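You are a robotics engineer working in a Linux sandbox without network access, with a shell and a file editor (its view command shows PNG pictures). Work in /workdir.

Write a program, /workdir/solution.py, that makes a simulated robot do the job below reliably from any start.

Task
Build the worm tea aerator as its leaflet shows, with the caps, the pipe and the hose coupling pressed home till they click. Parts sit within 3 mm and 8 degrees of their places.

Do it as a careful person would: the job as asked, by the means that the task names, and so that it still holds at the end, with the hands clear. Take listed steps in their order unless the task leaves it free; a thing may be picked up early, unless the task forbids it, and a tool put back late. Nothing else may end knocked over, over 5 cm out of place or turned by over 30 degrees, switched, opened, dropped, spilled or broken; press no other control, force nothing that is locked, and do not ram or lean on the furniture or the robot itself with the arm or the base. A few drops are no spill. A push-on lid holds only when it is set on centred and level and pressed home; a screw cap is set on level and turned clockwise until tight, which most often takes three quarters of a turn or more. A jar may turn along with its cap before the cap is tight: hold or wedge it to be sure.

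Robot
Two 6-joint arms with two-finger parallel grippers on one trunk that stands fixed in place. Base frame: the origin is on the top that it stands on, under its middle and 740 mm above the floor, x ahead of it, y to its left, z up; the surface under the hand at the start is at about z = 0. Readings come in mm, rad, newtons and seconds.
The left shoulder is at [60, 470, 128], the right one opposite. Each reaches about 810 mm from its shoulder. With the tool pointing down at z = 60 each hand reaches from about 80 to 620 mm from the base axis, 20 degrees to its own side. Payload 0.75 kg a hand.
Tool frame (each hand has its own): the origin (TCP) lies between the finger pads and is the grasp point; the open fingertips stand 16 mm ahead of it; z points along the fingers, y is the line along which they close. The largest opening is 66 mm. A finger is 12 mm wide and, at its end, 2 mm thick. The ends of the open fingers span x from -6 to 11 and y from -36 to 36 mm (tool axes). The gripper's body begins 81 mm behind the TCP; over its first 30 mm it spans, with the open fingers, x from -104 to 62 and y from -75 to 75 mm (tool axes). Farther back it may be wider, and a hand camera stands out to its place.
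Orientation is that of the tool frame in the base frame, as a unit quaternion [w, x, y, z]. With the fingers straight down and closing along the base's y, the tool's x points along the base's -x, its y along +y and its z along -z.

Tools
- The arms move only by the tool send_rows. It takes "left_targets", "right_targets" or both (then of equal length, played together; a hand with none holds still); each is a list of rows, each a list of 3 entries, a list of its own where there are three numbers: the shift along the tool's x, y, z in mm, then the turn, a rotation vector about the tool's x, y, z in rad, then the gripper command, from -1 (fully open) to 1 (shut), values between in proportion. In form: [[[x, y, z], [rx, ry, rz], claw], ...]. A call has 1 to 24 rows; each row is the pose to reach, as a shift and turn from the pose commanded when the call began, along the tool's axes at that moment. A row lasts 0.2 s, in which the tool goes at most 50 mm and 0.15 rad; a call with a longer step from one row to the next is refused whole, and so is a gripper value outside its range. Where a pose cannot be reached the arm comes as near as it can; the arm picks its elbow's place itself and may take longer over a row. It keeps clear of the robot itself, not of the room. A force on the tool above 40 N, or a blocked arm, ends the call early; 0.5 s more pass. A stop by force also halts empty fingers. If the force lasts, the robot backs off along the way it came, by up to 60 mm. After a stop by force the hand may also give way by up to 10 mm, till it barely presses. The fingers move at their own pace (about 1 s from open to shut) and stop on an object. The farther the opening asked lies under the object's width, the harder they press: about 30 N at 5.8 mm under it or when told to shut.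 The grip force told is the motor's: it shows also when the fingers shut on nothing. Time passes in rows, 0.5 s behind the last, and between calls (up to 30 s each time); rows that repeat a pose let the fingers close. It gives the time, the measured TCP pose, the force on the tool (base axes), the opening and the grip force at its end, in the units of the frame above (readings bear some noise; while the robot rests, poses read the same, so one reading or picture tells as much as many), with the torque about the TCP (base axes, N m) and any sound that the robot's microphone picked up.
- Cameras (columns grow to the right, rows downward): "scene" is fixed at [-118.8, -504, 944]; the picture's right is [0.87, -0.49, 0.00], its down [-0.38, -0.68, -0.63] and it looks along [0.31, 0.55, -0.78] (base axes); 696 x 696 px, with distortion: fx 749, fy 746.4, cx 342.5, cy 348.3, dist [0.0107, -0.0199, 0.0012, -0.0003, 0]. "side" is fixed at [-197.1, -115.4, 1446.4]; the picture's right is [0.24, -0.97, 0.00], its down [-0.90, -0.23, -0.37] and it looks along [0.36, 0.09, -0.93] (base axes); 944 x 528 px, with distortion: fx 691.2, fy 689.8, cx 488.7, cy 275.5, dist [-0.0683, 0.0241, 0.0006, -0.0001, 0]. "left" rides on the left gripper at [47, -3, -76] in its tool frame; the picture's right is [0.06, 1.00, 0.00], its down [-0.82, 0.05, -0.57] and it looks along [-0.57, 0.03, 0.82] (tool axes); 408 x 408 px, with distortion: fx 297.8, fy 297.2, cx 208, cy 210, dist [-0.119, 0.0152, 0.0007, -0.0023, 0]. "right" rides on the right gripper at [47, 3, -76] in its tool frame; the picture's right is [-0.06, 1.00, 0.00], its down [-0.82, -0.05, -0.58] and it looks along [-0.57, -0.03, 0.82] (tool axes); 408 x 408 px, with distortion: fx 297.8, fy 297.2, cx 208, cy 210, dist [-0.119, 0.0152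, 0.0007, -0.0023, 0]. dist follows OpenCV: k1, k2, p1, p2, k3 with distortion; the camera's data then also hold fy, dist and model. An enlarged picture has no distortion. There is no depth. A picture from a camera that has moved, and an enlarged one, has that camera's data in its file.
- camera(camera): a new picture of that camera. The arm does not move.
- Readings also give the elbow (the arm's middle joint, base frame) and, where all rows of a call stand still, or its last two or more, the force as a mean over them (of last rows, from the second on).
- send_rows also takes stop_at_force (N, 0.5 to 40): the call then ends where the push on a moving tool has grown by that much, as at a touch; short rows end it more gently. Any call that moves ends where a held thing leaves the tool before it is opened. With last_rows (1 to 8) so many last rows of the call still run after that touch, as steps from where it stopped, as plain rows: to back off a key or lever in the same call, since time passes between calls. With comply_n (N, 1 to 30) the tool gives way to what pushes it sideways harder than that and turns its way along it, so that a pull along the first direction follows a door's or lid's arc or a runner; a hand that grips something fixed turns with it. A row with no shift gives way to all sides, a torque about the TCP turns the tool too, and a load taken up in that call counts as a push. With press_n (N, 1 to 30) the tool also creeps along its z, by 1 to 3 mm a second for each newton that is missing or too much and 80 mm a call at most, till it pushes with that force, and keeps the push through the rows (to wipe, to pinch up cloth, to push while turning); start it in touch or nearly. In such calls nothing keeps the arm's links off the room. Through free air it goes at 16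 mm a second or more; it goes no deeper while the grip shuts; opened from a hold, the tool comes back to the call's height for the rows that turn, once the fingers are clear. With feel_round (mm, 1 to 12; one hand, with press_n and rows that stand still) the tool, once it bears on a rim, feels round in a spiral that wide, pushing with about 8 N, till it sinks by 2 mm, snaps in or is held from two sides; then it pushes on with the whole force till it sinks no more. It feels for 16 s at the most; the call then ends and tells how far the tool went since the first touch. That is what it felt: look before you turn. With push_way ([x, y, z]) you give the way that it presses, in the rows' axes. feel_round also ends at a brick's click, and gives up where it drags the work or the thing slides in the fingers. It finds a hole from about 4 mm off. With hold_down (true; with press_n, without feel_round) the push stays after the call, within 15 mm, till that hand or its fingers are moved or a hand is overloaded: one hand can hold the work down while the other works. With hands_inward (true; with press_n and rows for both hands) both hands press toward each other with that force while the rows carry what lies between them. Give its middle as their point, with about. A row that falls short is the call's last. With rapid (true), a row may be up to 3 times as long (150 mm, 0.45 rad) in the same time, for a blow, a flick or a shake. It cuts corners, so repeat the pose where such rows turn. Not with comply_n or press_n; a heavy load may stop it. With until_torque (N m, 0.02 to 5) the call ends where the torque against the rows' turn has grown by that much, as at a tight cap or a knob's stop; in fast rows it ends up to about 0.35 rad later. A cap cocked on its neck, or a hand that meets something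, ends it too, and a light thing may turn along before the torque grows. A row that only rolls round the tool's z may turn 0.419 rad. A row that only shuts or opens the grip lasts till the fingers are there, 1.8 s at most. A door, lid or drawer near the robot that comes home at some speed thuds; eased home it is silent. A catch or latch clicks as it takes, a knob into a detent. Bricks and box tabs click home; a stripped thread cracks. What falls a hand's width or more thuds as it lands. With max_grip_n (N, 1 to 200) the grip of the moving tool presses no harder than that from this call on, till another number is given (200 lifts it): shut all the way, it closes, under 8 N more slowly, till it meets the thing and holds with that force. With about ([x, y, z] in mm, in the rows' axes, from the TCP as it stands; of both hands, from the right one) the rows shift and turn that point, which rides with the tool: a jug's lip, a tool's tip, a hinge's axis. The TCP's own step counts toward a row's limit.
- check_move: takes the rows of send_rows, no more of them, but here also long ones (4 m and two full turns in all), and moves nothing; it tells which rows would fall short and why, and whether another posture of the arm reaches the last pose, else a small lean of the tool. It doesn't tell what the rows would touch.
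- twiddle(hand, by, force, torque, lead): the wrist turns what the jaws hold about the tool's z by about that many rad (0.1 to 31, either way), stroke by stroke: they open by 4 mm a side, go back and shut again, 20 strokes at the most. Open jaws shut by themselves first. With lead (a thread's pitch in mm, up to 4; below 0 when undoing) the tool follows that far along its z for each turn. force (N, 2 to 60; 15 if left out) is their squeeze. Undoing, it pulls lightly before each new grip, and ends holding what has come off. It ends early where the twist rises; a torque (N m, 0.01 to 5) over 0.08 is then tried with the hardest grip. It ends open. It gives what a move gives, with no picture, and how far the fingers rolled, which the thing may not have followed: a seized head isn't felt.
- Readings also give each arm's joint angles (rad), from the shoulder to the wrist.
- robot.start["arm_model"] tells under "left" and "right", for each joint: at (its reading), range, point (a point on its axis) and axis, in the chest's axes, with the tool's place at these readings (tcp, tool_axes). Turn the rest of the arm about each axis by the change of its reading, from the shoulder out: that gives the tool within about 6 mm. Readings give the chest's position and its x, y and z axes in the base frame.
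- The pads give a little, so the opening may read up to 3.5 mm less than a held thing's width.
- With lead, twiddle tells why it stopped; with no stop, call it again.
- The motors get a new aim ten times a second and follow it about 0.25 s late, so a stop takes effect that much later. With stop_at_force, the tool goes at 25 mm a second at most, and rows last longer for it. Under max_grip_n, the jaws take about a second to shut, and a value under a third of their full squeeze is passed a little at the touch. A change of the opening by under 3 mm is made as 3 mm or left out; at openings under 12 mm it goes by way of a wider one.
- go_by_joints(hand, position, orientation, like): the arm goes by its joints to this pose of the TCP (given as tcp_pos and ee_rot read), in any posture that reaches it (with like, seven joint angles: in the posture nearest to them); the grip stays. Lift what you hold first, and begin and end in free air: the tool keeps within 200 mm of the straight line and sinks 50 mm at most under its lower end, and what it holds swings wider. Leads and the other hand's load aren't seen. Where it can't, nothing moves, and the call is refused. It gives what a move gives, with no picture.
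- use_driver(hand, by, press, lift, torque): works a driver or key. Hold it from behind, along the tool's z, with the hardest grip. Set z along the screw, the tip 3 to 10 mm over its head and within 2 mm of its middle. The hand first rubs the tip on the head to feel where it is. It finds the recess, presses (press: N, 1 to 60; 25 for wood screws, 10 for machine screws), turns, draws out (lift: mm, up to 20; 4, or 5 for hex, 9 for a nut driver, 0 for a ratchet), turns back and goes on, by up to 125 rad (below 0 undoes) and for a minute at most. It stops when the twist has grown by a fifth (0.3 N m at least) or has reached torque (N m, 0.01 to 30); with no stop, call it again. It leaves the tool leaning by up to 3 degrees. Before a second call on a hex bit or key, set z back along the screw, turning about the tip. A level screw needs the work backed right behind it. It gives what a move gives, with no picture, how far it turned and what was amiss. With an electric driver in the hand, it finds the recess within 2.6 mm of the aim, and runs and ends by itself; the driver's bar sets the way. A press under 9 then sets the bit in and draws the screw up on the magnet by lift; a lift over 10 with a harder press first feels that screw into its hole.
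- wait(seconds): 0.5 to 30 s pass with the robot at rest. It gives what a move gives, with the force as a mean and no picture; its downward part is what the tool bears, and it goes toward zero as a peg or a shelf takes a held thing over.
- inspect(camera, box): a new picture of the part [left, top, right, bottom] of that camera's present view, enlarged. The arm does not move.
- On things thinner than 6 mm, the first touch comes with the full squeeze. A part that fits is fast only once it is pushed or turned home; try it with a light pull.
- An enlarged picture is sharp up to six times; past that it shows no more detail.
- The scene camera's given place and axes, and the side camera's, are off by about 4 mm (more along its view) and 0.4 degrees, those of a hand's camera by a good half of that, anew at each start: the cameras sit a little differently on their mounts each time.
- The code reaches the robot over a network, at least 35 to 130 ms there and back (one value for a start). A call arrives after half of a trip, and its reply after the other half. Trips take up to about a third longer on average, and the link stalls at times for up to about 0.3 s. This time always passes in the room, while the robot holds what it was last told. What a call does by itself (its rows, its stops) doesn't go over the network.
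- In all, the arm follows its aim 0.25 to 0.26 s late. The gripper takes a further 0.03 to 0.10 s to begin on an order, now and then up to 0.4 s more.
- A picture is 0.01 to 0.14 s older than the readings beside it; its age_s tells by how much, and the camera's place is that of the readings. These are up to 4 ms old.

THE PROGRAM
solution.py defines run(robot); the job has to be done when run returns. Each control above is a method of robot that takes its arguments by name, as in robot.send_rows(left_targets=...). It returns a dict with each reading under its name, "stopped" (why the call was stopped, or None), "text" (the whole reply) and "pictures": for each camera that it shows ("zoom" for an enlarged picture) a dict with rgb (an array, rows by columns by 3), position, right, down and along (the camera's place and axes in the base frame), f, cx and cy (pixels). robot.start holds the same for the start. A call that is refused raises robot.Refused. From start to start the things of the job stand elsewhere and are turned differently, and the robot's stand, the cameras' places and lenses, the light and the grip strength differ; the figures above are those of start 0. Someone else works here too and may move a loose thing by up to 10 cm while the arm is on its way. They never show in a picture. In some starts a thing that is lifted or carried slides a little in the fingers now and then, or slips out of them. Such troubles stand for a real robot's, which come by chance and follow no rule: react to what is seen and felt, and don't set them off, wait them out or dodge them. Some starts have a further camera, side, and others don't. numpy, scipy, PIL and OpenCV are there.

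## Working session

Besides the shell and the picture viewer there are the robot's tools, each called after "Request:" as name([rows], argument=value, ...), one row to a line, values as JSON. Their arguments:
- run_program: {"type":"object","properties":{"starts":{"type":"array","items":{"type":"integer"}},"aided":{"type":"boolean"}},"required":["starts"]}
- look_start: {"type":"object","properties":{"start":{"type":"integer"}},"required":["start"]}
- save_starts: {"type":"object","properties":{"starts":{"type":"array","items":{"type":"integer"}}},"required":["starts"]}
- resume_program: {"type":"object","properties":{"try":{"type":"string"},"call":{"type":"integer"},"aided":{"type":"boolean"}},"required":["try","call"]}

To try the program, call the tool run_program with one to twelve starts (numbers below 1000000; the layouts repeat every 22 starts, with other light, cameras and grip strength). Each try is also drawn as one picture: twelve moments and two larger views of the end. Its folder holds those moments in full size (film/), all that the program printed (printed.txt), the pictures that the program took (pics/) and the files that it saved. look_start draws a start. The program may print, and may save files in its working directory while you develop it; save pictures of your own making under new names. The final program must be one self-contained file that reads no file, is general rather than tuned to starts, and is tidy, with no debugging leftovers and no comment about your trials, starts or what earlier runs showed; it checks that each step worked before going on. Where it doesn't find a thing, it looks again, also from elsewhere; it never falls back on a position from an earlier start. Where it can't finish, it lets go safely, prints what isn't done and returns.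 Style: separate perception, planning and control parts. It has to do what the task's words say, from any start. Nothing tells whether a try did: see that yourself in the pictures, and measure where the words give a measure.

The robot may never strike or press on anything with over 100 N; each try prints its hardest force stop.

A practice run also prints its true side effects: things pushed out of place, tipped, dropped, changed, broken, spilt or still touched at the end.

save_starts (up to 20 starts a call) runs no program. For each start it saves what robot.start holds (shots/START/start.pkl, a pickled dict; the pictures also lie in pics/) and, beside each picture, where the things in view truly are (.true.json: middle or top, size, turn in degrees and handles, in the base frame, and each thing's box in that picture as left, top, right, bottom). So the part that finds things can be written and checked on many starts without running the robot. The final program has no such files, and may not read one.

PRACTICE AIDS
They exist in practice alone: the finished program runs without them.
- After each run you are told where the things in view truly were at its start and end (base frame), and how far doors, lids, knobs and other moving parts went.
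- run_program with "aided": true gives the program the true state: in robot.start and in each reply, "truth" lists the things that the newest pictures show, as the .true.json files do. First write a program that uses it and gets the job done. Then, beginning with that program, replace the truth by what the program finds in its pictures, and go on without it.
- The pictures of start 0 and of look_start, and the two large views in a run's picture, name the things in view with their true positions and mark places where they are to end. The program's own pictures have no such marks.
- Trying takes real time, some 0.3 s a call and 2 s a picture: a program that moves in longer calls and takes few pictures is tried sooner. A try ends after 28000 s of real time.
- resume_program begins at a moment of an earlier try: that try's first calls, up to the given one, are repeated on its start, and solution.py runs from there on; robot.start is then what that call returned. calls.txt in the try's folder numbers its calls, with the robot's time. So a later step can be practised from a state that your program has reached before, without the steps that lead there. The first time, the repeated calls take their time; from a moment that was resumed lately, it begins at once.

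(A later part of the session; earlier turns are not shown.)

```bash
cd /workdir && cat src/k_scene.py | head -170; grep -n "def clears_body" -A28 src/f_arm.py; cat src/d_parts.py
```

```text
from j_spot import *  # DEV

# ======================================================================================
# Perception: all that is known of the bench
# ======================================================================================

SEARCH_ORDER = (BASKET, STONE, COUPLING, COLLAR, LID, CAP, GASKET)      # tall parts hide low ones
LEAST_MERIT = {BASKET: 0.85, COUPLING: 0.85}
POT = Shape((0, 0, 'orange', [(0, 0), (28, 0), (38, 60), (0, 60)]))
ARM_FOOT = ((0, 106, 55), (0.9, 109, 45), (-0.9, 109, 45), (math.pi / 2, 100, 40))      # an octagon, as four boxes
ROBOT_BODY = [column(0, 0, 55, 700, margin=6)] + [column(60, y, 78, 150, margin=6) for y in (-470, 470)] + [
    Block(pose(turn_z(heading), (60, y, 42)), (length, width, 43), margin=4)
    for y in (-470, 470) for heading, length, width in ARM_FOOT]


def footprint(view, shape, frame):
    return cv2.dilate(silhouette(view, shape, frame), np.ones((5, 5), np.uint8)) > 0


def resized(mask, view):
    return cv2.resize(mask.astype(np.uint8), (view.width, view.height), interpolation=cv2.INTER_NEAREST) > 0


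class Part:
    def __init__(self, kind, frame, sharpness=0.0):
        self.kind, self.sharpness = kind, sharpness
        self.frame = self.last_seen = frame
        self.sightings, self.merit, self.failures, self.tried_grasps = [], 0.0, 0, []

    @property
    def frame(self):
        return self._frame

    @frame.setter
    def frame(self, frame):
        axis = frame[:3, 2]
        self._frame = axis_pose(frame[:3, 3], -axis if self.kind.either_way and axis[2] < 0 else axis)

    @property
    def middle(self):
        return self.frame[:3, 3]

    @property
    def axis(self):
        return self.frame[:3, 2]

    def blocks(self):
        if self.kind is LID:
            return [Block(self.frame @ pose(None, -7.5 * UP), (LID.radius, 2.5)), Block(self.frame, (LID.width / 2, LID.half))]
        return [Block(self.frame, (self.kind.radius, self.kind.half))]


class Scene:
    def __init__(self):
        self.base = None
        self.base_checks = 0            # wide looks in a row that have found it in its place after a doubt
        self.boards, self.leaflets, self.pots = [], [], []
        self.loose = []
        self.built, self.base_shape = [], base_shape([])

    def set_built(self, seat, filled=True):
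        self.built = [other for other in self.built if other is not seat] + [seat] * filled
        self.base_shape, self.base_checks = base_shape(self.built), 0

    def parts(self, kind):
        return [part for part in self.loose if part.kind is kind]

    def forget(self, part):
        self.loose = [other for other in self.loose if other is not part]

    def take_away(self, part):
        """Forget a part that is in the hand, and whatever else was believed to be in its place."""
        self.loose = [other for other in self.loose if min(block.distance(other.middle) for block in part.blocks()) > 0]

    def furnish(self, views):
        self.boards, self.leaflets, self.pots = find_boards(views), find_leaflets(views), find_pots(views)

    def floors(self):
        """What parts can rest on, as obstacles."""
        return ([Block(pose(None, -100 * UP), (2000, 2000, 100)), column(*self.base[:2, 3], DECK_RADIUS, DECK)]
                + [board.slab() for board in self.boards])

    def things(self, without=None):
        """All other obstacles, but for a part or a filled seat."""
        found = ROBOT_BODY + [leaflet_block(leaflet) for leaflet in self.leaflets]
        found += [column(*pot[:2], 44, 70) for pot in self.pots]
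        for shape, frame in [self.assembly(without)] + [(board.pegs, board.frame) for board in self.boards]:
            found += columns(shape, frame)
        for part in self.loose:
            if part is not without:
                found += part.blocks()
        return found

    def resting(self, part):
        """The part's pose put right by what it must rest on: level if nearly so, and touching table, board or deck."""
        axis = part.axis
        if abs(axis[2]) > math.cos(6 * DEG):
            axis = UP * np.sign(axis[2])
        elif abs(axis[2]) < math.sin(4 * DEG):
            axis = unit(axis * [1, 1, 0])
        lowest = part.middle[2] - part.kind.depth(axis)
        floors = [DECK] if self.ground(part.middle) == DECK else (
            [BOARD_TOP] * any(board.covers(part.middle, 4) for board in self.boards)
            + [0.0] * (not any(board.covers(part.middle, -part.kind.size) for board in self.boards)))
        rise = min((floor - lowest for floor in floors), key=abs)
        return axis_pose(part.middle + UP * np.clip(rise, -4, 3 if part.kind is PIPE else 12), axis)

    def ground(self, point, border=0.0):
        """Height of what lies under a point, halfway on a board's edge; the deck counts as wider by `border`."""
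        if norm((point - self.base[:3, 3])[:2]) < DECK_RADIUS + border:
            return DECK
        return sum(BOARD_TOP / 2 * board.covers(point, edge) for board in self.boards for edge in (-12, 12))

    def on_bench(self, points):
        """Could a loose part lie at these points?"""
        x, y = points[..., 0], points[..., 1]
        free = (x > -60) & (x < 640) & (np.abs(y) < 640) & (np.hypot(x, y) > 62) & (np.hypot(x - 60, np.abs(y) - 470) > 100)
        for leaflet in self.leaflets:
            local = carry(inverse(leaflet), points)
            free &= (local[..., 0] < 12) | (np.abs(local[..., 1]) > 245)
        for pot in self.pots:
            free &= np.hypot(x - pot[0], y - pot[1]) > 42
        return free

    def assembly(self, without=None):
        """Shape and pose of the base with what is built on it."""
        shape = base_shape([seat for seat in self.built if seat is not without]) if without in self.built else self.base_shape
        return shape, self.base

    def neighbours(self, point, without=None):
        """Shapes and poses that may hide a part at the point."""
        shapes = [(part.kind.shape, part.frame) for part in self.loose
                  if part is not without and norm((part.middle - point)[:2]) < 3 * part.kind.size + 30]
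        shapes += [(board.pegs, board.frame) for board in self.boards if board.covers(point, 30)]
        return shapes + [self.assembly()] * int(norm((self.base[:3, 3] - point)[:2]) < 150)

    def outlook(self, view):
        """Of a picture: the pixels that show the bench nearby, those that are hidden, and the spot in its middle."""
        grid = np.stack(np.meshgrid(np.arange(4, view.width, 8), np.arange(4, view.height, 8)), -1)
        spots = view.at_height(grid, 12.0).reshape(*grid.shape[:2], 3)
        near = self.on_bench(spots) & (norm(spots - view.eye, axis=-1) < 1.35 * view.eye[2] + 40)
        hidden = view.covered > 0.5
        for shape, frame in ([self.assembly()] + [(POT, pose(None, pot)) for pot in self.pots]
                             + [(PIPE_HOLDER, board.frame) for board in self.boards if board.pegs is LARGE_PEGS]):
            hidden |= footprint(view, shape, frame)
        return resized(near, view), hidden, spots[len(spots) // 2, spots.shape[1] // 2]

    def observe(self, view, kinds=SEARCH_ORDER, thorough=False):
        """Bring the loose parts of these kinds up to date with a picture; returns those that it shows."""
        near, hidden, middle = self.outlook(view)
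        seen = []
        for kind in SEARCH_ORDER:
            small = coarse(view, kind, view.scale(middle))
            if kind in kinds:
                for pixel in seeds(small, kind, resized(near, small) & ~resized(hidden, small), small.scale(middle)):
                    part = self.spot(view, small, kind, pixel, resized(hidden, small), seen, thorough)
                    if part:
                        seen.append(part)
                        hidden |= footprint(view, kind.shape, part.last_seen)
            for part in [part for part in self.parts(kind) if part not in seen]:
                if self.is_gone(small, part, resized(hidden, small)):
                    self.forget(part)
                else:
                    hidden |= footprint(view, kind.shape, part.frame)
        return seen

    def spot(self, view, small, kind, pixel, hidden, seen, thorough):
        """The part, known or new, at a pixel of the coarse view; or None."""
        if hidden[pixel[1], pixel[0]]:
            return None
182:    def clears_body(self, postures, gap):
183-        """Ask the robot whether it would let the hand reach these postures, and a little more, so near its own body."""
184-        over = self.kinematics.raised(postures[0], 120)
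185-        aims = [self.aim(q, np.zeros(6)) for q in (*np.linspace(self.q, over, 10)[1:], *postures)]
186-        aims = [shifted(aim, 3 * unit((self.kinematics.shoulder - aim[:3, 3]) * [1, 1, 0])) for aim in aims]
187-        try:
188-            reply = self.robot.check_move(**self.targets(aims, claw_for(gap)))
189-        except self.robot.Refused:
190-            return False
191-        note('   check_move', reply['text'][:110])  # DEV
192-        short = re.search(r'short: row ([\d, ]+)', reply['text'])
193-        return not short or int(short[1].split(',')[-1]) <= len(aims) - len(postures)
194-
195-    def send(self, aims):
196-        """Play commanded poses as rows, adding rows where a step would be too long."""
197-        rows, last = [], self.commanded
198-        for aim in aims:
199-            step = difference(aim, last)
200-            count = int(max(norm(step[:3]) / 48, norm(step[3:]) / 0.145)) + 1
201-            rows += [nudged(last, step * (k + 1) / count) for k in range(count)]
202-            last = aim
203-        while rows:
204-            count = len(rows) if len(rows) <= 24 else min(24, len(rows) - 6)
205-            self.call('send_rows', **self.targets(rows[:count], self.claw))
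206-            self.commanded, rows = rows[count - 1], rows[count:]
207-            LOG['calls'][-1]['commanded'] = self.commanded  # DEV
208-
209-    def pin(self):
210-        """Command the present pose outright, so that rows count from a known pose again."""
from c_fit import *  # DEV

# ======================================================================================
# Model of the kit: each part's frame has its origin in the middle and z up as it is built in
# ======================================================================================


def ring(inner, outer, height):
    return [(inner, 0), (outer, 0), (outer, height), (inner, height)]


class Kind:
    """A kind of part. `band` is the stretch of its side that the fingers may hold: radius, lowest, best and highest z.

    `lean` is the tool's lean against its axis at which the camera sees it go on best, and the spread of that."""

    def __init__(self, name, paint, profile, band, either_way=False, squeeze=4.5, lean=(25, 30)):
        profile = np.array(profile, float)
        self.name, self.paint, self.either_way = name, paint, either_way
        self.squeeze, (self.lean, self.lean_spread) = squeeze, np.array(lean) * DEG
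        self.radius, self.half = profile[:, 0].max(), profile[:, 1].max() / 2
        self.profile = profile - [0, self.half]
        self.shape = self.held_shape = Shape((0, 0, paint, self.profile))
        self.width = 2.0 * band[0]
        self.grip_low, self.grip_best, self.grip_high = np.array(band[1:]) - self.half
        self.size = math.hypot(self.radius, self.half)
        self.mouth = -UP * self.half
        self.stand_off = max(42.0, self.half - self.grip_best + 10)         # from where the fingers begin to straddle it
        self.balls = np.array([(*((self.radius - 2) * level(k * math.pi / 4) + UP * z), 2.5) for k in range(8)
                               for z in np.linspace(2 - self.half, self.half - 2, int(self.half / 9) + 2)])

    def corners(self, frame, spare=0.0):
        """Points around both ends of the part."""
        return carry(frame, [(self.radius + spare) * level(k * math.pi / 3) + UP * end * (self.half + spare)
                             for k in range(6) for end in (-1, 1)])

    def depth(self, axis):
        """How far the part reaches below its middle when its z points along the axis."""
        return np.max(self.profile[:, 0] * math.hypot(axis[0], axis[1]) - self.profile[:, 1] * axis[2])


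GASKET = Kind('gasket', 'black', ring(5.6, 16, 12), (16, 0, 6, 12), either_way=True, squeeze=3.8)
GASKET.held_shape = Squashed(GASKET.shape, (1.02, 0.96, 1))
STONE = Kind('stone', 'blue', ring(5.55, 14.5, 45), (14.5, 0, 27, 45), either_way=True)
CAP = Kind('cap', 'orange', [(0, 10), (5.35, 10), (5.35, 0), (12, 0), (12, 14), (9, 17), (0, 17)],
           (12, 0, 7.5, 14), squeeze=10)
PIPE = Kind('pipe', 'white', [(0, 0), (6.5, 0), (8, 2.5), (8, 162.5), (6.5, 165), (0, 165)],
            (8, 40, 122, 160), either_way=True, squeeze=10, lean=(5, 15))
COLLAR = Kind('collar', 'red', ring(8.7, 15, 22), (15, 0, 12, 22), either_way=True)
BASKET = Kind('basket', 'steel', [(8.6, 0), (27.9, 0), (27.9, 3.5), (27.1, 6), (27.1, 68), (28, 70.5), (28, 80),
                                  (24.3, 80), (24.3, 4), (11.55, 4), (11.55, 76), (8.6, 76)], (27.1, 8, 21, 66), lean=(20, 16))
# Heights on the basket's wall, and whether it is mesh (1) or a plain band (-1) there.
BASKET_WALL = np.array([(1.5, -1), (3, -1), (6, 1), (7, 1), (69, 1), (70.5, 1), (72.5, -1), (74, -1), (77, -1)])
LID = Kind('lid', 'green', [(8.7, 0), (28.5, 0), (28.5, 5), (15, 5), (15, 20), (8.7, 20)], (15, 5, 13, 20))
COUPLING = Kind('coupling', 'brass', [(0, 14), (8.35, 14), (8.35, 0), (13, 0), (13, 20), (4.8, 23), (5.4, 30), (5.4, 38),
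                                      (4.6, 43), (0, 43)], (13, 0, 10, 20), squeeze=10)

DECK_RADIUS, DECK, POST_TOP, SOCKET_TOP, PIPE_TOP = 98.0, 26.5, 93.5, 44.5, 191.5
POSTS = [70.7 * level(k * math.pi / 2) for k in range(4)]


class Seat:
    """A part's place on the base: the height of its underside there, and where it first meets its post or socket.

    To press on the part from above, the fingertips stand `gap` apart; `bearing` is their height over its underside."""

    def __init__(self, kind, place, bottom, entry, gap, bearing=None, clicks=False):
        self.kind, self.travel, self.gap, self.clicks = kind, entry - bottom, gap, clicks
        self.frame = pose(None, place + UP * (bottom + kind.half))
        self.top = bottom + 2 * kind.half
        self.pressed_at = place + UP * (bottom + bearing if bearing else self.top)

    def solid(self, height=0.0):
        return (*self.frame[:2, 3], self.kind.paint, self.kind.profile + [0, self.frame[2, 3] + height])


STEPS = [[Seat(GASKET, post, DECK, POST_TOP, gap=15) for post in POSTS],
         [Seat(STONE, post, DECK + 12, POST_TOP, gap=15) for post in POSTS],
         [Seat(CAP, post, DECK + 57, POST_TOP, gap=5, clicks=True) for post in POSTS],
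         [Seat(PIPE, 0 * UP, DECK, SOCKET_TOP, gap=0, clicks=True)],
         [Seat(COLLAR, 0 * UP, SOCKET_TOP, PIPE_TOP, gap=21)],
         [Seat(BASKET, 0 * UP, SOCKET_TOP + 22, PIPE_TOP, gap=49)],
         [Seat(LID, 0 * UP, SOCKET_TOP + 102, PIPE_TOP, gap=21)],
         [Seat(COUPLING, 0 * UP, PIPE_TOP - 14, PIPE_TOP, gap=17, bearing=21, clicks=True)]]


def base_shape(built, proud=None, height=0.0):
    """The socket, what shows of the posts, and the parts on their seats; the `proud` one stands `height` above it."""
    solids = [(0, 0, 'grey', np.array(ring(8.35, 16, SOCKET_TOP - DECK)) + [0, DECK])]
    for x, y, _ in POSTS:
        foot = max([DECK] + [seat.top for seat in built if np.allclose(seat.frame[:2, 3], (x, y))])
        if foot < POST_TOP:
            solids.append((x, y, 'brass', [(0, foot), (5, foot), (5, POST_TOP - 2.75), (3.5, POST_TOP), (0, POST_TOP)]))
    return Shape(*solids, *[seat.solid(height * (seat is proud)) for seat in built])
```

Request:
run_program(starts=[86,42,64])

```text
start 86: the program ran to its end; ended at 1949 s after 3518 calls; force stops 0; side effects: none; picture: runs/034_start86/film.png
truly, at the start (base frame, mm): rubber gasket middle [462.0, 105.0, 6.0], turned 98.0 degrees; air stone middle [460.0, 396.0, 23.0], turned 169.0 degrees; rubber gasket middle [448.0, 240.0, 6.0], turned -151.0 degrees; air stone middle [365.0, 254.0, 32.0], turned 1.0 degrees; rubber gasket middle [342.0, 206.0, 15.0], turned 0.0 degrees; air stone middle [302.0, 405.0, 23.0], turned -47.0 degrees; rubber gasket middle [357.0, 366.0, 13.0], turned 67.0 degrees; air stone middle [394.0, 96.0, 23.0], turned 16.0 degrees; spacer collar middle [267.0, -217.0, 16.0], turned -156.0 degrees; mesh basket middle [348.0, -240.0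, 49.0], turned 2.0 degrees; basket lid middle [311.0, -341.0, 19.0], turned -112.0 degrees; stone cap middle [199.0, 205.0, 9.0], turned 153.0 degrees; stone cap middle [203.0, 390.0, 9.0], turned -73.0 degrees; stone cap middle [199.0, 295.0, 12.0], turned -76.0 degrees; stone cap middle [277.0, 257.0, 18.0], turned 140.0 degrees; air pipe middle [371.0, -419.0, 92.0], turned -88.0 degrees
truly, at the end (base frame, mm): rubber gasket middle [275.0, -90.0, 33.0], turned 40.0 degrees; air stone middle [275.0, -90.0, 62.0], turned 80.0 degrees; rubber gasket middle [375.0, 10.0, 33.0], turned -175.0 degrees; air stone middle [275.0, 9.0, 62.0], turned -77.0 degrees; rubber gasket middle [275.0, 10.0, 33.0], turned -82.0 degrees; air stone middle [375.0, 10.0, 62.0], turned -103.0 degrees; rubber gasket middle [375.0, -90.0, 33.0], turned -80.0 degrees; air stone middle [376.0, -90.0, 62.0], turned 6.0 degrees; spacer collar middle [325.0, -40.0, 56.0], turned -167.0 degrees; mesh basket middle [325.0, -40.0, 107.0], turned -23.0 degrees; basket lid middle [325.0, -40.0, 157.0], turned -80.0 degrees; stone cap middle [275.0, -90.0, 93.0], turned 100.0 degrees; stone cap middle [375.0, 10.0, 93.0], turned 126.0 degrees; stone cap middle [275.0, 10.0, 93.0], turned 66.0 degrees; stone cap middle [375.0, -90.0, 93.0], turned 79.0 degrees; air pipe middle [325.0, -40.0, 110.0], turned -40.0 degrees
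Stopped: no coupling can be taken.
Not in place or not clicked home: coupling.

start 42: the program ran to its end; ended at 938 s after 548 calls; force stops 0; side effects: none; picture: runs/034_start42/film.png
truly, at the start (base frame, mm): rubber gasket middle [462.0, 105.0, 6.0], turned 98.0 degrees; air stone middle [459.0, 396.0, 23.0], turned 169.0 degrees; rubber gasket middle [448.0, 240.0, 6.0], turned -151.0 degrees; air stone middle [365.0, 254.0, 32.0], turned 1.0 degrees; rubber gasket middle [342.0, 206.0, 15.0], turned 0.0 degrees; air stone middle [301.0, 405.0, 23.0], turned -47.0 degrees; rubber gasket middle [356.0, 366.0, 13.0], turned 67.0 degrees; air stone middle [394.0, 96.0, 23.0], turned 16.0 degrees; spacer collar middle [267.0, -217.0, 16.0], turned -156.0 degrees; mesh basket middle [348.0, -240.0, 49.0], turned 2.0 degrees; basket lid middle [312.0, -341.0, 19.0], turned -111.0 degrees; stone cap middle [198.0, 205.0, 9.0], turned 153.0 degrees; stone cap middle [202.0, 390.0, 9.0], turned -73.0 degrees; stone cap middle [198.0, 295.0, 12.0], turned -76.0 degrees; stone cap middle [277.0, 257.0, 18.0], turned 140.0 degrees; air pipe middle [371.0, -419.0, 92.0], turned -88.0 degrees
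truly, at the end (base frame, mm): rubber gasket middle [275.0, -90.0, 33.0], turned 40.0 degrees; air stone middle [275.0, -90.0, 62.0], turned 80.0 degrees; rubber gasket middle [375.0, -90.0, 33.0], turned -136.0 degrees; air stone middle [274.0, 10.0, 62.0], turned -74.0 degrees; rubber gasket middle [375.0, 10.0, 33.0], turned -72.0 degrees; air stone middle [375.0, 11.0, 62.0], turned -88.0 degrees; rubber gasket middle [275.0, 10.0, 33.0], turned -84.0 degrees; air stone middle [375.0, -89.0, 62.0], turned 7.0 degrees; spacer collar middle [325.0, -40.0, 56.0], turned -168.0 degrees; mesh basket middle [325.0, -40.0, 107.0], turned -23.0 degrees; basket lid middle [325.0, -40.0, 157.0], turned -80.0 degrees; stone cap middle [275.0, -90.0, 93.0], turned 100.0 degrees; stone cap middle [375.0, 10.0, 93.0], turned 126.0 degrees; stone cap middle [275.0, 10.0, 93.0], turned 99.0 degrees; stone cap middle [375.0, -90.0, 93.0], turned 80.0 degrees; air pipe middle [325.0, -40.0, 110.0], turned -39.0 degrees
The aerator is built.

start 64: the program ran to its end; ended at 905 s after 529 calls; force stops 0; side effects: none; picture: runs/034_start64/film.png
truly, at the start (base frame, mm): rubber gasket middle [462.0, 105.0, 6.0], turned 98.0 degrees; air stone middle [460.0, 396.0, 23.0], turned 169.0 degrees; rubber gasket middle [448.0, 240.0, 6.0], turned -151.0 degrees; air stone middle [365.0, 254.0, 32.0], turned 1.0 degrees; rubber gasket middle [342.0, 206.0, 15.0], turned 0.0 degrees; air stone middle [302.0, 405.0, 23.0], turned -47.0 degrees; rubber gasket middle [357.0, 366.0, 13.0], turned 67.0 degrees; air stone middle [394.0, 96.0, 23.0], turned 16.0 degrees; spacer collar middle [267.0, -217.0, 16.0], turned -156.0 degrees; mesh basket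 middle [348.0, -240.0, 49.0], turned 2.0 degrees; basket lid middle [311.0, -341.0, 19.0], turned -112.0 degrees; stone cap middle [199.0, 205.0, 9.0], turned 153.0 degrees; stone cap middle [203.0, 390.0, 9.0], turned -73.0 degrees; stone cap middle [199.0, 295.0, 12.0], turned -76.0 degrees; stone cap middle [277.0, 257.0, 18.0], turned 140.0 degrees; air pipe middle [371.0, -419.0, 92.0], turned -88.0 degrees
truly, at the end (base frame, mm): rubber gasket middle [275.0, -89.0, 33.0], turned 41.0 degrees; air stone middle [275.0, -90.0, 62.0], turned 79.0 degrees; rubber gasket middle [375.0, 11.0, 33.0], turned -175.0 degrees; air stone middle [275.0, 10.0, 62.0], turned -75.0 degrees; rubber gasket middle [275.0, 10.0, 33.0], turned -81.0 degrees; air stone middle [375.0, 11.0, 62.0], turned -88.0 degrees; rubber gasket middle [375.0, -90.0, 33.0], turned -79.0 degrees; air stone middle [375.0, -90.0, 62.0], turned 7.0 degrees; spacer collar middle [325.0, -40.0, 56.0], turned -169.0 degrees; mesh basket middle [325.0, -41.0, 107.0], turned -23.0 degrees; basket lid middle [325.0, -41.0, 157.0], turned -80.0 degrees; stone cap middle [275.0, -90.0, 93.0], turned 101.0 degrees; stone cap middle [375.0, 10.0, 93.0], turned 126.0 degrees; stone cap middle [275.0, 10.0, 93.0], turned 99.0 degrees; stone cap middle [375.0, -90.0, 93.0], turned 81.0 degrees; air pipe middle [325.0, -40.0, 110.0], turned -40.0 degrees
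The aerator is built.
```

```bash
cd /workdir && grep -n -i "coupling" runs/034_start86/trace.txt | cut -c1-220 | head -40; echo; grep -n -i "coupling" runs/034_start42/trace.txt | cut -c1-220 | head; echo;  grep -n -i "coupling" runs/034_start64/trace.txt | cut -c1-220 | head; grep -c check_move runs/034_start86/trace.txt; grep check_move runs/034_start86/trace.txt | cut -c1-200 | awk '{$1="";$2=""; print}' | sort | uniq -c | sort -rn | head -20
```

```text
8: 102.4 c65 v27 survey basket(348,-240,49;0;1.4) stone(366,253,32;0;1.4) stone(395,95,23;0;1.5) gasket(343,205,15;4;1.6) gasket(449,239,6;2;1.6) collar(267,-217,17;25;1.6) gasket(463,104,6;1;1.5) cap(278,256,18;1;1.3) c
400: 882.9 c462 v118 take coupling [ 202.32 -396.21   14.24] [ 0.77 -0.64  0.09] right lean 38.00 cost 1.79 
423: 890.0 c465 v119 take coupling [ 200.63 -396.02   14.98] [ 0.77 -0.63  0.07] NO PLAN staging
446: 896.0 c467 v120 take coupling [ 200.77 -396.05   15.25] [ 0.77 -0.63  0.07] NO PLAN staging
469: 902.0 c469 v121 take coupling [ 200.63 -395.68   14.38] [ 0.77 -0.63  0.06] NO PLAN staging
492: 908.1 c471 v122 take coupling [ 200.4  -395.36   13.82] [ 0.77 -0.63  0.06] NO PLAN staging
516: 925.1 c476 v124 take coupling [ 204.01 -397.43   11.98] [ 0.77 -0.63  0.05] NO PLAN staging
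519: 939.8 c479 v125 TROUBLE Trouble no coupling can be taken
540: 939.8 c479 v125 take coupling [ 200.52 -395.95   14.63] [ 0.77 -0.63  0.06] NO PLAN staging
563: 945.8 c481 v126 take coupling [ 200.54 -396.14   15.2 ] [ 0.77 -0.63  0.06] NO PLAN staging
586: 951.7 c483 v127 take coupling [ 200.41 -396.35   15.36] [ 0.77 -0.63  0.06] NO PLAN staging
612: 957.8 c485 v128 take coupling [ 200.65 -396.38   15.82] [ 0.77 -0.64  0.07] NO PLAN staging
636: 967.6 c489 v130 take coupling [ 199.45 -394.45   13.07] [ 0.78 -0.63  0.07] NO PLAN staging
659: 975.2 c491 v131 take coupling [ 200.14 -396.18   14.12] [ 0.77 -0.64  0.06] NO PLAN staging
662: 981.2 c493 v132 TROUBLE Trouble no coupling can be taken
683: 981.2 c493 v132 take coupling [ 200.11 -396.37   14.2 ] [ 0.77 -0.64  0.06] NO PLAN staging
706: 987.1 c495 v133 take coupling [ 200.31 -396.45   14.54] [ 0.77 -0.64  0.07] NO PLAN staging
729: 993.9 c497 v134 take coupling [ 200.51 -396.24   15.32] [ 0.77 -0.64  0.07] NO PLAN staging
754:1007.1 c502 v136 take coupling [ 202.57 -396.06   12.54] [ 0.77 -0.63  0.04] NO PLAN staging
777:1017.4 c505 v137 take coupling [ 200.32 -395.92   14.59] [ 0.77 -0.63  0.06] NO PLAN staging
800:1023.3 c507 v138 take coupling [ 200.34 -396.14   14.96] [ 0.77 -0.63  0.06] NO PLAN staging
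803:1029.1 c509 v139 TROUBLE Trouble no coupling can be taken
824:1029.1 c509 v139 take coupling [ 200.45 -396.02   14.4 ] [ 0.77 -0.63  0.06] NO PLAN staging
847:1035.1 c511 v140 take coupling [ 200.35 -395.8    14.6 ] [ 0.77 -0.63  0.06] NO PLAN staging
870:1054.3 c517 v142 take coupling [ 202.08 -398.9    13.13] [ 0.77 -0.64  0.06] NO PLAN staging
896:1070.7 c521 v143 take coupling [ 200.52 -396.29   15.23] [ 0.77 -0.63  0.07] NO PLAN staging
922:1076.8 c523 v144 take coupling [ 200.79 -396.51   15.79] [ 0.77 -0.63  0.07] NO PLAN staging
945:1083.0 c525 v145 take coupling [ 200.45 -395.68   13.99] [ 0.77 -0.63  0.07] NO PLAN staging
948:1088.9 c527 v146 TROUBLE Trouble no coupling can be taken
969:1088.9 c527 v146 take coupling [ 200.18 -395.29   13.95] [ 0.77 -0.63  0.06] NO PLAN staging
993:1106.0 c532 v148 take coupling [ 203.98 -397.21   12.49] [ 0.77 -0.64  0.06] NO PLAN staging
1016:1120.6 c535 v149 take coupling [ 200.6  -396.     14.76] [ 0.77 -0.63  0.07] NO PLAN staging
1039:1126.4 c537 v150 take coupling [ 200.43 -395.71   13.97] [ 0.77 -0.63  0.06] NO PLAN staging
1062:1132.6 c539 v151 take coupling [ 200.27 -395.51   13.73] [ 0.77 -0.63  0.06] NO PLAN staging
1085:1138.5 c541 v152 take coupling [ 200.46 -395.47   13.78] [ 0.77 -0.63  0.06] NO PLAN staging
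1088:1144.3 c543 v153 TROUBLE Trouble no coupling can be taken
1112:1147.4 c545 v154 take coupling [ 200.03 -395.09   13.76] [ 0.77 -0.64  0.08] NO PLAN staging
1135:1155.2 c547 v155 take coupling [ 200.41 -396.37   14.42] [ 0.77 -0.64  0.07] NO PLAN staging
1158:1161.9 c549 v156 take coupling [ 200.59 -396.08   15.08] [ 0.77 -0.63  0.07] NO PLAN staging
1181:1167.8 c551 v157 take coupling [ 200.53 -396.05   14.98] [ 0.77 -0.63  0.07] NO PLAN staging

8: 102.3 c66 v27 survey basket(349,-239,49;1;1.3) stone(367,254,32;0;1.4) stone(396,96,23;0;1.6) gasket(344,206,15;4;1.6) collar(267,-216,17;25;1.5) gasket(450,240,6;3;1.5) gasket(464,104,6;1;1.5) cap(279,256,18;1;1.7) c
402: 878.9 c467 v118 take coupling [ 203.19 -395.51   14.24] [ 0.76 -0.64  0.09] right lean 38.00 cost 1.68 
427: 933.9 c496 v124 done coupling True -0.12

8: 100.0 c65 v27 survey basket(348,-239,49;1;1.4) stone(366,254,32;0;1.5) stone(395,96,23;0;1.4) gasket(343,206,15;4;1.5) collar(266,-216,18;25;1.6) gasket(449,240,6;2;1.6) gasket(463,105,6;2;1.4) cap(278,257,18;1;1.5) c
400: 840.7 c447 v118 take coupling [ 201.38 -395.13   17.82] [ 0.77 -0.63  0.07] right lean 38.00 cost 2.67 
425: 901.2 c478 v124 done coupling True 0.93
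2723
     14   v85 check_move every row is in reach
     14   v256 check_move every row is in reach
     14   v250 check_move every row is in reach
     14   v232 check_move every row is in reach
     14   v226 check_move every row is in reach
     14   v208 check_move every row is in reach
     14   v202 check_move every row is in reach
     14   v184 check_move every row is in reach
     14   v178 check_move every row is in reach
     14   v160 check_move every row is in reach
     14   v154 check_move every row is in reach
     14   v136 check_move every row is in reach
     14   v130 check_move every row is in reach
     12   v260 check_move every row is in reach
     12   v259 check_move every row is in reach
     12   v258 check_move every row is in reach
     12   v257 check_move every row is in reach
     12   v254 check_move every row is in reach
     12   v253 check_move every row is in reach
     12   v252 check_move every row is in reach
```

```bash
cd /workdir && sed -n 378,470p runs/034_start86/trace.txt | cut -c1-200; sed -n 395,430p runs/034_start42/trace.txt | cut -c1-200; cat src/m_hand.py | head -175
```

```text
 849.0 c444 v114    near look [0.76 0.78 0.02] 0.00 lean 10.00
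 853.8 c446 v114    grasp miss [0.44 0.15 0.97]
 853.8 c446 v114    grasp miss [0.44 0.15 0.97]
 855.0 c447 v114    gap 28.50 squeeze 18.60
 858.4 c448 v114    seating lean 10.12 drop 0.00 q [ 1.02  0.4   1.22  0.    1.35 -0.  ] cost 0.17
 864.9 c451 v115    held 0.83 239 [ 0.35  0.57  0.14  0.01  0.52 -0.03]
 864.9 c451 v115    base 0.73 254 [ 0.32  0.1   0.88 -0.32  0.11  0.17]
 864.9 c451 v115    over seat [-1.97 -0.24 21.84]
 867.1 c453 v116    held 0.84 239 [-0.02  0.    0.03  0.01 -0.03 -0.02]
 867.1 c453 v116    base 0.73 270 [ 0.22  0.09  0.69 -0.37  0.11 -0.01]
 867.1 c453 v116    over seat [0.69 0.59 5.53]
 869.1 c454 v116    settled [-0.25 -0.13  2.22]
 872.2 c455 v116    sunk [-0.17 -0.28 -7.31] force [4.8 7.6 2.6] sight [ 0.33  0.45 -0.83]
 872.2 c456 v117    held 0.83 239 [ 0.01  0.   -0.02 -0.   -0.03 -0.01]
 872.2 c456 v117    seen [-0.18 -0.29 -7.29]
 876.6 c458 v117    down 0.00 [-0.23 -0.06  2.15] force [2.7 4.9 2.8]
 882.9 c462 v118    base 0.65 388 [-0.3   0.02  0.78 -0.23  0.21 -0.06]
 882.9 c462 v118    check 0.84 0.89 139 [-0.34 -0.43  0.06 -0.08  0.26 -0.  ]
 882.9 c462 v118 done lid False 0.06
 882.9 c462 v118    check_move every row is in reach
 882.9 c462 v118    check_move every row is in reach
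 882.9 c462 v118    check_move right hand would fall short: row 11, 12 (row 11: the arm would meet the robot's body; short by 17.0 mm and 0.0
 882.9 c462 v118 take coupling [ 202.32 -396.21   14.24] [ 0.77 -0.64  0.09] right lean 38.00 cost 1.79 
 890.0 c465 v119    check_move right hand would fall short: row 12 (row 12: the arm would meet the robot's body; short by 32.0 mm and 0.017 r
 890.0 c465 v119    check_move right hand would fall short: row 11, 12 (row 11: the arm would meet the robot's body; short by 13.0 mm and 0.0
 890.0 c465 v119    check_move right hand would fall short: row 12 (row 12: the arm would meet the robot's body; short by 32.0 mm and 0.017 r
 890.0 c465 v119    check_move right hand would fall short: row 11, 12 (row 11: the arm would meet the robot's body; short by 13.0 mm and 0.0
 890.0 c465 v119    check_move every row is in reach
 890.0 c465 v119    check_move every row is in reach
 890.0 c465 v119    check_move every row is in reach
 890.0 c465 v119    check_move every row is in reach
 890.0 c465 v119    check_move every row is in reach
 890.0 c465 v119    check_move every row is in reach
 890.0 c465 v119    check_move right hand would fall short: row 8, 9, 10, 11, 12 (row 8: joint 6 at its end (1 is at the shoulder); short by 
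 890.0 c465 v119    check_move every row is in reach
 890.0 c465 v119    check_move right hand would fall short: row 8, 9, 10, 11, 12 (row 8: joint 6 at its end (1 is at the shoulder); short by 
 890.0 c465 v119    check_move right hand would fall short: row 9, 10 (row 9: joint 6 at its end (1 is at the shoulder); short by 1.0 mm and 
 890.0 c465 v119    check_move right hand would fall short: row 8, 9, 10, 11, 12 (row 8: joint 6 at its end (1 is at the shoulder); short by 
 890.0 c465 v119    check_move every row is in reach
 890.0 c465 v119    check_move every row is in reach
 890.0 c465 v119    check_move every row is in reach
 890.0 c465 v119    check_move every row is in reach
 890.0 c465 v119    check_move every row is in reach
 890.0 c465 v119    check_move right hand would fall short: row 12 (row 12: the arm would meet the robot's body; short by 32.0 mm and 0.017 r
 890.0 c465 v119    check_move right hand would fall short: row 11, 12 (row 11: the arm would meet the robot's body; short by 13.0 mm and 0.0
 890.0 c465 v119 take coupling [ 200.63 -396.02   14.98] [ 0.77 -0.63  0.07] NO PLAN staging
 896.0 c467 v120    check_move right hand would fall short: row 12 (row 12: the arm would meet the robot's body; short by 28.0 mm and 0.0 rad
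 896.0 c467 v120    check_move right hand would fall short: row 11, 12 (row 11: the arm would meet the robot's body; short by 13.0 mm and 0.0
 896.0 c467 v120    check_move right hand would fall short: row 12 (row 12: the arm would meet the robot's body; short by 28.0 mm and 0.0 rad
 896.0 c467 v120    check_move right hand would fall short: row 11, 12 (row 11: the arm would meet the robot's body; short by 13.0 mm and 0.0
 896.0 c467 v120    check_move every row is in reach
 896.0 c467 v120    check_move every row is in reach
 896.0 c467 v120    check_move every row is in reach
 896.0 c467 v120    check_move every row is in reach
 896.0 c467 v120    check_move every row is in reach
 896.0 c467 v120    check_move every row is in reach
 896.0 c467 v120    check_move right hand would fall short: row 8, 9, 10, 11, 12 (row 8: joint 6 at its end (1 is at the shoulder); short by 
 896.0 c467 v120    check_move every row is in reach
 896.0 c467 v120    check_move right hand would fall short: row 8, 9, 10, 11, 12 (row 8: joint 6 at its end (1 is at the shoulder); short by 
 896.0 c467 v120    check_move right hand would fall short: row 9, 10, 11, 12 (row 9: joint 6 at its end (1 is at the shoulder); short by 1.0
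 896.0 c467 v120    check_move right hand would fall short: row 8, 9, 10, 11, 12 (row 8: joint 6 at its end (1 is at the shoulder); short by 
 896.0 c467 v120    check_move every row is in reach
 896.0 c467 v120    check_move every row is in reach
 896.0 c467 v120    check_move every row is in reach
 896.0 c467 v120    check_move every row is in reach
 896.0 c467 v120    check_move every row is in reach
 896.0 c467 v120    check_move right hand would fall short: row 12 (row 12: the arm would meet the robot's body; short by 28.0 mm and 0.0 rad
 896.0 c467 v120    check_move right hand would fall short: row 11, 12 (row 11: the arm would meet the robot's body; short by 13.0 mm and 0.0
 896.0 c467 v120 take coupling [ 200.77 -396.05   15.25] [ 0.77 -0.63  0.07] NO PLAN staging
 902.0 c469 v121    check_move right hand would fall short: row 12 (row 12: the arm would meet the robot's body; short by 32.0 mm and 0.017 r
 902.0 c469 v121    check_move right hand would fall short: row 11, 12 (row 11: the arm would meet the robot's body; short by 13.0 mm and 0.0
 902.0 c469 v121    check_move right hand would fall short: row 12 (row 12: the arm would meet the robot's body; short by 32.0 mm and 0.017 r
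 902.0 c469 v121    check_move right hand would fall short: row 11, 12 (row 11: the arm would meet the robot's body; short by 13.0 mm and 0.0
 902.0 c469 v121    check_move every row is in reach
 902.0 c469 v121    check_move every row is in reach
 902.0 c469 v121    check_move every row is in reach
 902.0 c469 v121    check_move every row is in reach
 902.0 c469 v121    check_move every row is in reach
 902.0 c469 v121    check_move every row is in reach
 902.0 c469 v121    check_move right hand would fall short: row 8, 9, 10, 11, 12 (row 8: joint 6 at its end (1 is at the shoulder); short by 
 902.0 c469 v121    check_move every row is in reach
 902.0 c469 v121    check_move right hand would fall short: row 8, 9, 10, 11, 12 (row 8: joint 6 at its end (1 is at the shoulder); short by 
 902.0 c469 v121    check_move right hand would fall short: row 9, 10 (row 9: joint 6 at its end (1 is at the shoulder); short by 1.0 mm and 
 902.0 c469 v121    check_move right hand would fall short: row 8, 9, 10, 11, 12 (row 8: joint 6 at its end (1 is at the shoulder); short by 
 902.0 c469 v121    check_move every row is in reach
 902.0 c469 v121    check_move every row is in reach
 902.0 c469 v121    check_move every row is in reach
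 902.0 c469 v121    check_move every row is in reach
 902.0 c469 v121    check_move every row is in reach
 902.0 c469 v121    check_move right hand would fall short: row 12 (row 12: the arm would meet the robot's body; short by 32.0 mm and 0.017 r
 902.0 c469 v121    check_move right hand would fall short: row 11, 12 (row 11: the arm would meet the robot's body; short by 13.0 mm and 0.0
 902.0 c469 v121 take coupling [ 200.63 -395.68   14.38] [ 0.77 -0.63  0.06] NO PLAN staging
 908.1 c471 v122    check_move right hand would fall short: row 12 (row 12: the arm would meet the robot's body; short by 29.0 mm and 0.0 rad
 872.6 c463 v117    down 0.00 [ 0.06 -0.08  0.09] force [2.5 3.8 1. ]
 878.9 c467 v118    base 0.64 383 [-0.08  0.01  0.64 -0.08  0.29 -0.12]
 878.9 c467 v118    check 0.80 0.86 139 [-0.41 -0.56  0.   -0.21  0.09  0.01]
 878.9 c467 v118 done lid False 0.00
 878.9 c467 v118    check_move every row is in reach
 878.9 c467 v118    check_move right hand would fall short: row 12 (row 12: the arm would meet the robot's body; short by 32.0 mm and 0.017 r
 878.9 c467 v118    check_move right hand would fall short: row 11, 12 (row 11: the arm would meet the robot's body; short by 18.0 mm and 0.0
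 878.9 c467 v118 take coupling [ 203.19 -395.51   14.24] [ 0.76 -0.64  0.09] right lean 38.00 cost 1.68 
 885.9 c471 v120    enlarged 0.99 [ 204.65 -396.16   14.93] [ 0.77 -0.63  0.07]
 885.9 c471 v120    check_move every row is in reach
 885.9 c471 v120    check_move right hand would fall short: row 12 (row 12: the arm would meet the robot's body; short by 24.0 mm and 0.0 rad
 894.6 c474 v121    follow 0.75 0.77 0.75 128 [ 0.2   0.29 -1.35]
 894.6 c474 v121    near look [0.2  0.29 0.58] 4.28 lean 45.00
 899.3 c476 v121    grasp miss [-0.48  0.1   0.02]
 899.3 c476 v121    grasp miss [-0.48  0.1   0.02]
 900.3 c477 v121    gap 24.80 squeeze 30.90
 903.6 c478 v121    seating lean 45.26 drop 0.00 q [ 1.02  0.04  1.83  0.    0.48 -0.  ] cost 0.33
 910.0 c481 v122    held 0.74 124 [ 0.6   0.24 -0.12  0.71 -4.3  -0.61]
 910.0 c481 v122    base 0.73 121 [-0.05 -0.67 -0.19 -0.09  0.23 -0.  ]
 910.0 c481 v122    over seat [ 1.18  3.45 20.02]
 912.5 c483 v123    held 0.74 124 [ 0.03  0.02 -0.02  0.   -0.11  0.01]
 912.5 c483 v123    base 0.81 155 [-0.01  0.29  0.08 -0.05  0.22  0.01]
 912.5 c483 v123    over seat [ 0.27 -1.39  7.02]
 917.6 c486 v123    settled [ 0.64 -0.09  2.61]
 919.9 c487 v123    sunk [ 0.23  0.14 -4.75] force [0.7 1.6 1. ] sight [ 0.49  0.75 -0.45]
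 923.1 c489 v123    press 8 [-0.02 -0.2   4.97] [ 0.43 -0.46 -0.23] force [-0.2 -0.3  5.7]
 924.2 c490 v123    press 14 [-0.2  -0.42  3.88] [ 0.4  -0.48 -0.15] force [ 1.1  2.4 13.7]
 925.4 c491 v123    [right send_rows] heard: snap
 925.4 c491 v123    press 20 [-0.18 -0.36 -0.54] [-0.21 -0.1   0.17] force [ 3.8  5.3 19.5]
 927.6 c492 v123    down 0.00 [-0.09 -0.36 -0.53] force [2.3 4.1 2.9]
 933.9 c496 v124    base 0.66 368 [-0.16 -0.44  0.26  0.03  0.13 -0.03]
 933.9 c496 v124    check 0.75 0.84 72 [ 0.29 -0.08 -0.12  1.42 -0.23 -0.01]
 933.9 c496 v124 done coupling True -0.12
 938.1 c497 v124 END cpu 44 real 1160
from l_grasp import *  # DEV

# ======================================================================================
# Control: taking parts and putting them on, guided by the hand's camera
# ======================================================================================

MOST_PUSH = 33.0
LAST_PUSH = 4.0                 # stays while the fingers open; a catch may pop if it is unloaded with a jerk
# Aims in mm along the line of sight, where the camera judges least well. The near side comes first: the arm gives way
# outward at a touch, which draws a part on from there and jams it from beyond.
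PROBES = (0, -1.5, -3, 0, 1.5, 3)


class Held:
    """A part in the fingers; `frame` is its pose in the tool frame."""

    def __init__(self, kind, frame):
        self.kind, self.troubles = kind, 0
        self.place(frame)

    def place(self, frame):
        axis = unit(frame[:3, 2])
        self.frame = framed(frame[:3, 3], axis, np.cross(EY, axis))

    @property
    def mouth(self):
        return carry(self.frame, self.kind.mouth)

    def refit(self, view):
        """Measure how the part sits in the fingers, and hide it in the picture. Returns whether it shows."""
        axes, expected = view.tool[:3, :3], view.tool @ self.frame

        def tried(guess, slack):
            belief = (guess, firmness([slack, 0.5, slack], [0.02, 0.04 * slack, 0.02], axes))
            return Fit([view], self.kind.held_shape, guess, (5 * slack, 3.5 * slack, 6, 4, 2.5, 2), belief)

        def rating(fit):
            return basket_score(view, fit) if self.kind is BASKET else fit.even_score
        fit = tried(expected, 2.0)
        if self.kind is BASKET:
            nearer = unit(np.cross(axes[:, 1], expected[:3, 2]))
            fits = [tried(shifted(expected, nearer * a + expected[:3, 2] * b), 1.4) for a in (-3, 0, 3) for b in (-4, 0, 4)]
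            fit = max(fits, key=rating)
        if rating(fit) < 0.6:
            slides = np.arange(0, min(2 * self.kind.half + 1, 45), 4 if self.kind is BASKET else 6)
            for slid, pitch in itertools.product(slides, (0, -0.1, 0.1, -0.25, 0.25, -0.5, 0.5)):
                other = tried(nudged(expected, np.r_[-UP * slid, axes[:, 1] * pitch]), 4.0)
                fit = other if rating(other) > rating(fit) + 0.08 and other.count > 40 else fit
        mark(view, 'held ' + self.kind.name, fit.frame, fit.score, fit.count)  # DEV
        note('   held', fit.score, fit.count, difference(inverse(view.tool) @ fit.frame, self.frame) * [1, 1, 1, 57, 57, 57])  # DEV
        shows = max(fit.score, rating(fit)) > 0.42
        if shows:
            self.place(inverse(view.tool) @ fit.frame)
        view.covered = np.maximum(view.covered, footprint(view, self.kind.shape, view.tool @ self.frame))
        return shows


class Hands:
    """The skills of both arms; one works at a time."""

    def __init__(self, arms, scene, planner):
        self.arms, self.scene, self.planner = arms, scene, planner
        self.arm, self.held = arms[0], None
        self.threaded = None            # the seat whose post or socket the held part is on

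    def use(self, arm):
        """Let this arm work, with the other one out of its way."""
        if arm is not self.arm:
            self.park()
            self.arm = arm

    def park(self):
        if norm(self.arm.tool[:3, 3] - parked(self.arm)[:3, 3]) > 30:
            self.travel(parked(self.arm))

    def travel(self, tool):
        way = self.planner.way(self.arm, tool, self.held)
        self.arm.lag_trim *= 0.5
        self.arm.follow(way, pause=1)

    def look_at(self, point, distance=185.0, spare=25.0, avoid=()):
        self.travel(self.planner.viewpoint(self.arm, point, distance, spare, self.held, avoid))
        view = self.arm.look()
        if self.held:
            self.held.refit(view)
        return view

    def examine(self, part):
        """A close look at a part and what is around it, from a second side if the first leaves doubt."""
        scene, sides = self.scene, []
        for _ in range(2):
            view = self.look_at(part.middle, 150 + 1.5 * part.kind.size, part.kind.size, sides)
            sides.append(view.tool)
            for board in scene.boards:
                if board.covers(part.middle, 40):
                    board.refit(view)
            seen = scene.observe(view)
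            if part in scene.loose and part.kind not in (PIPE, BASKET) and (part not in seen or part.merit < 1.05):
                seen += scene.observe(self.arm.look(part.kind.corners(part.frame, 18)), [part.kind], thorough=True)
                note('   enlarged', part.merit, part.middle, part.axis)  # DEV
            if part in seen or part in scene.loose and scene.follow(view, part):
                return
            if part not in scene.loose:
                break
        scene.forget(part)
        raise Missing(part.kind, part.middle)

    def approach(self, planning):
        """Bring the open fingers before a part, `planning` the grasp anew while it is seen to lie otherwise.

        Returns the plan, or None if there is none, and how far the part lies from where the plan has it."""
        arm = self.arm
        for tries_left in (2, 1, 0):
            plan = planning()
            if not plan:
                return None, None
            part = plan.part
            part.tried_grasps.append(plan.tool)
            arm.claw = claw_for(plan.opening)
            self.travel(shifted(plan.tool, plan.back * part.kind.stand_off))
            if not self.scene.follow(arm.look(), part):
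                raise Trouble(f'the {part.kind.name} has moved')
            shift = part.middle - plan.rest[:3, 3]
            tilt = angle_between(self.scene.resting(part)[:3, 2], plan.rest[:3, 2])
            note('   near look', shift, tilt / DEG, 'lean', plan.lean / DEG)  # DEV
            if norm(shift) < 4 and tilt < 7 * DEG or not tries_left:
                return plan, shift
            part.tried_grasps.pop()

    def take(self, planning):
        """Grasp a part and lift it. Returns whether a grasp could be planned."""
        plan, shift = self.approach(planning)
        if not plan:
            return False
        arm, part = self.arm, plan.part
        tool, pad = shifted(plan.tool, shift), np.array([PAD_MIDDLE, 0, 9.0])
        arm.settle(shifted(tool, plan.back * 14), pad, 1.5)
        arm.line(tool, pace=5.0, free=False)
        for _ in range(2):
            miss = carry(arm.tool, pad) - carry(tool, pad)
            note('   grasp miss', miss)  # DEV
            if norm(miss) > 1.5:
                arm.line(shifted(tool, -np.clip(miss, -1.5, 1.5) * 0.4), pace=5.0, free=False)
        in_hand = inverse(arm.tool) @ tool @ inverse(plan.grip)
        arm.set_gap(part.kind.width - part.kind.squeeze)
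        note('   gap', arm.gap, 'squeeze', arm.squeeze)  # DEV
        if not arm.holds(part.kind.width):
            arm.set_gap(plan.opening)
            arm.line(shifted(tool, plan.back * part.kind.stand_off), free=False)
            raise Trouble(f'the fingers did not close on the {part.kind.name}')
        in_hand[1, 3] = 0.0
        self.held = Held(part.kind, in_hand)
        self.scene.take_away(part)
        arm.line(shifted(tool, plan.lift), pace=9.0, free=False)
        return True

    def sight_held(self):
        """A picture in which the held part is measured."""
        view = self.arm.look()
        if not self.arm.holds(self.held.kind.width):
            raise Slip(f'the {self.held.kind.name} has left the fingers')
        if not self.held.refit(view):
            raise Trouble(f'the {self.held.kind.name} does not show clearly in the fingers')
        return view

    def let_go(self):
        if self.threaded:
            self.scene.set_built(self.threaded)
        width, self.held, self.threaded = self.held.kind.width, None, None
        self.arm.set_gap(width + RELEASE)

    def set_down(self):
        """Put the held part on a bare place of the bench; returns it."""
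        arm, held, kind = self.arm, self.held, self.held.kind
        shelving, plan = self.planner.shelving(arm, kind, arm.tool[:3, 3]), None
```

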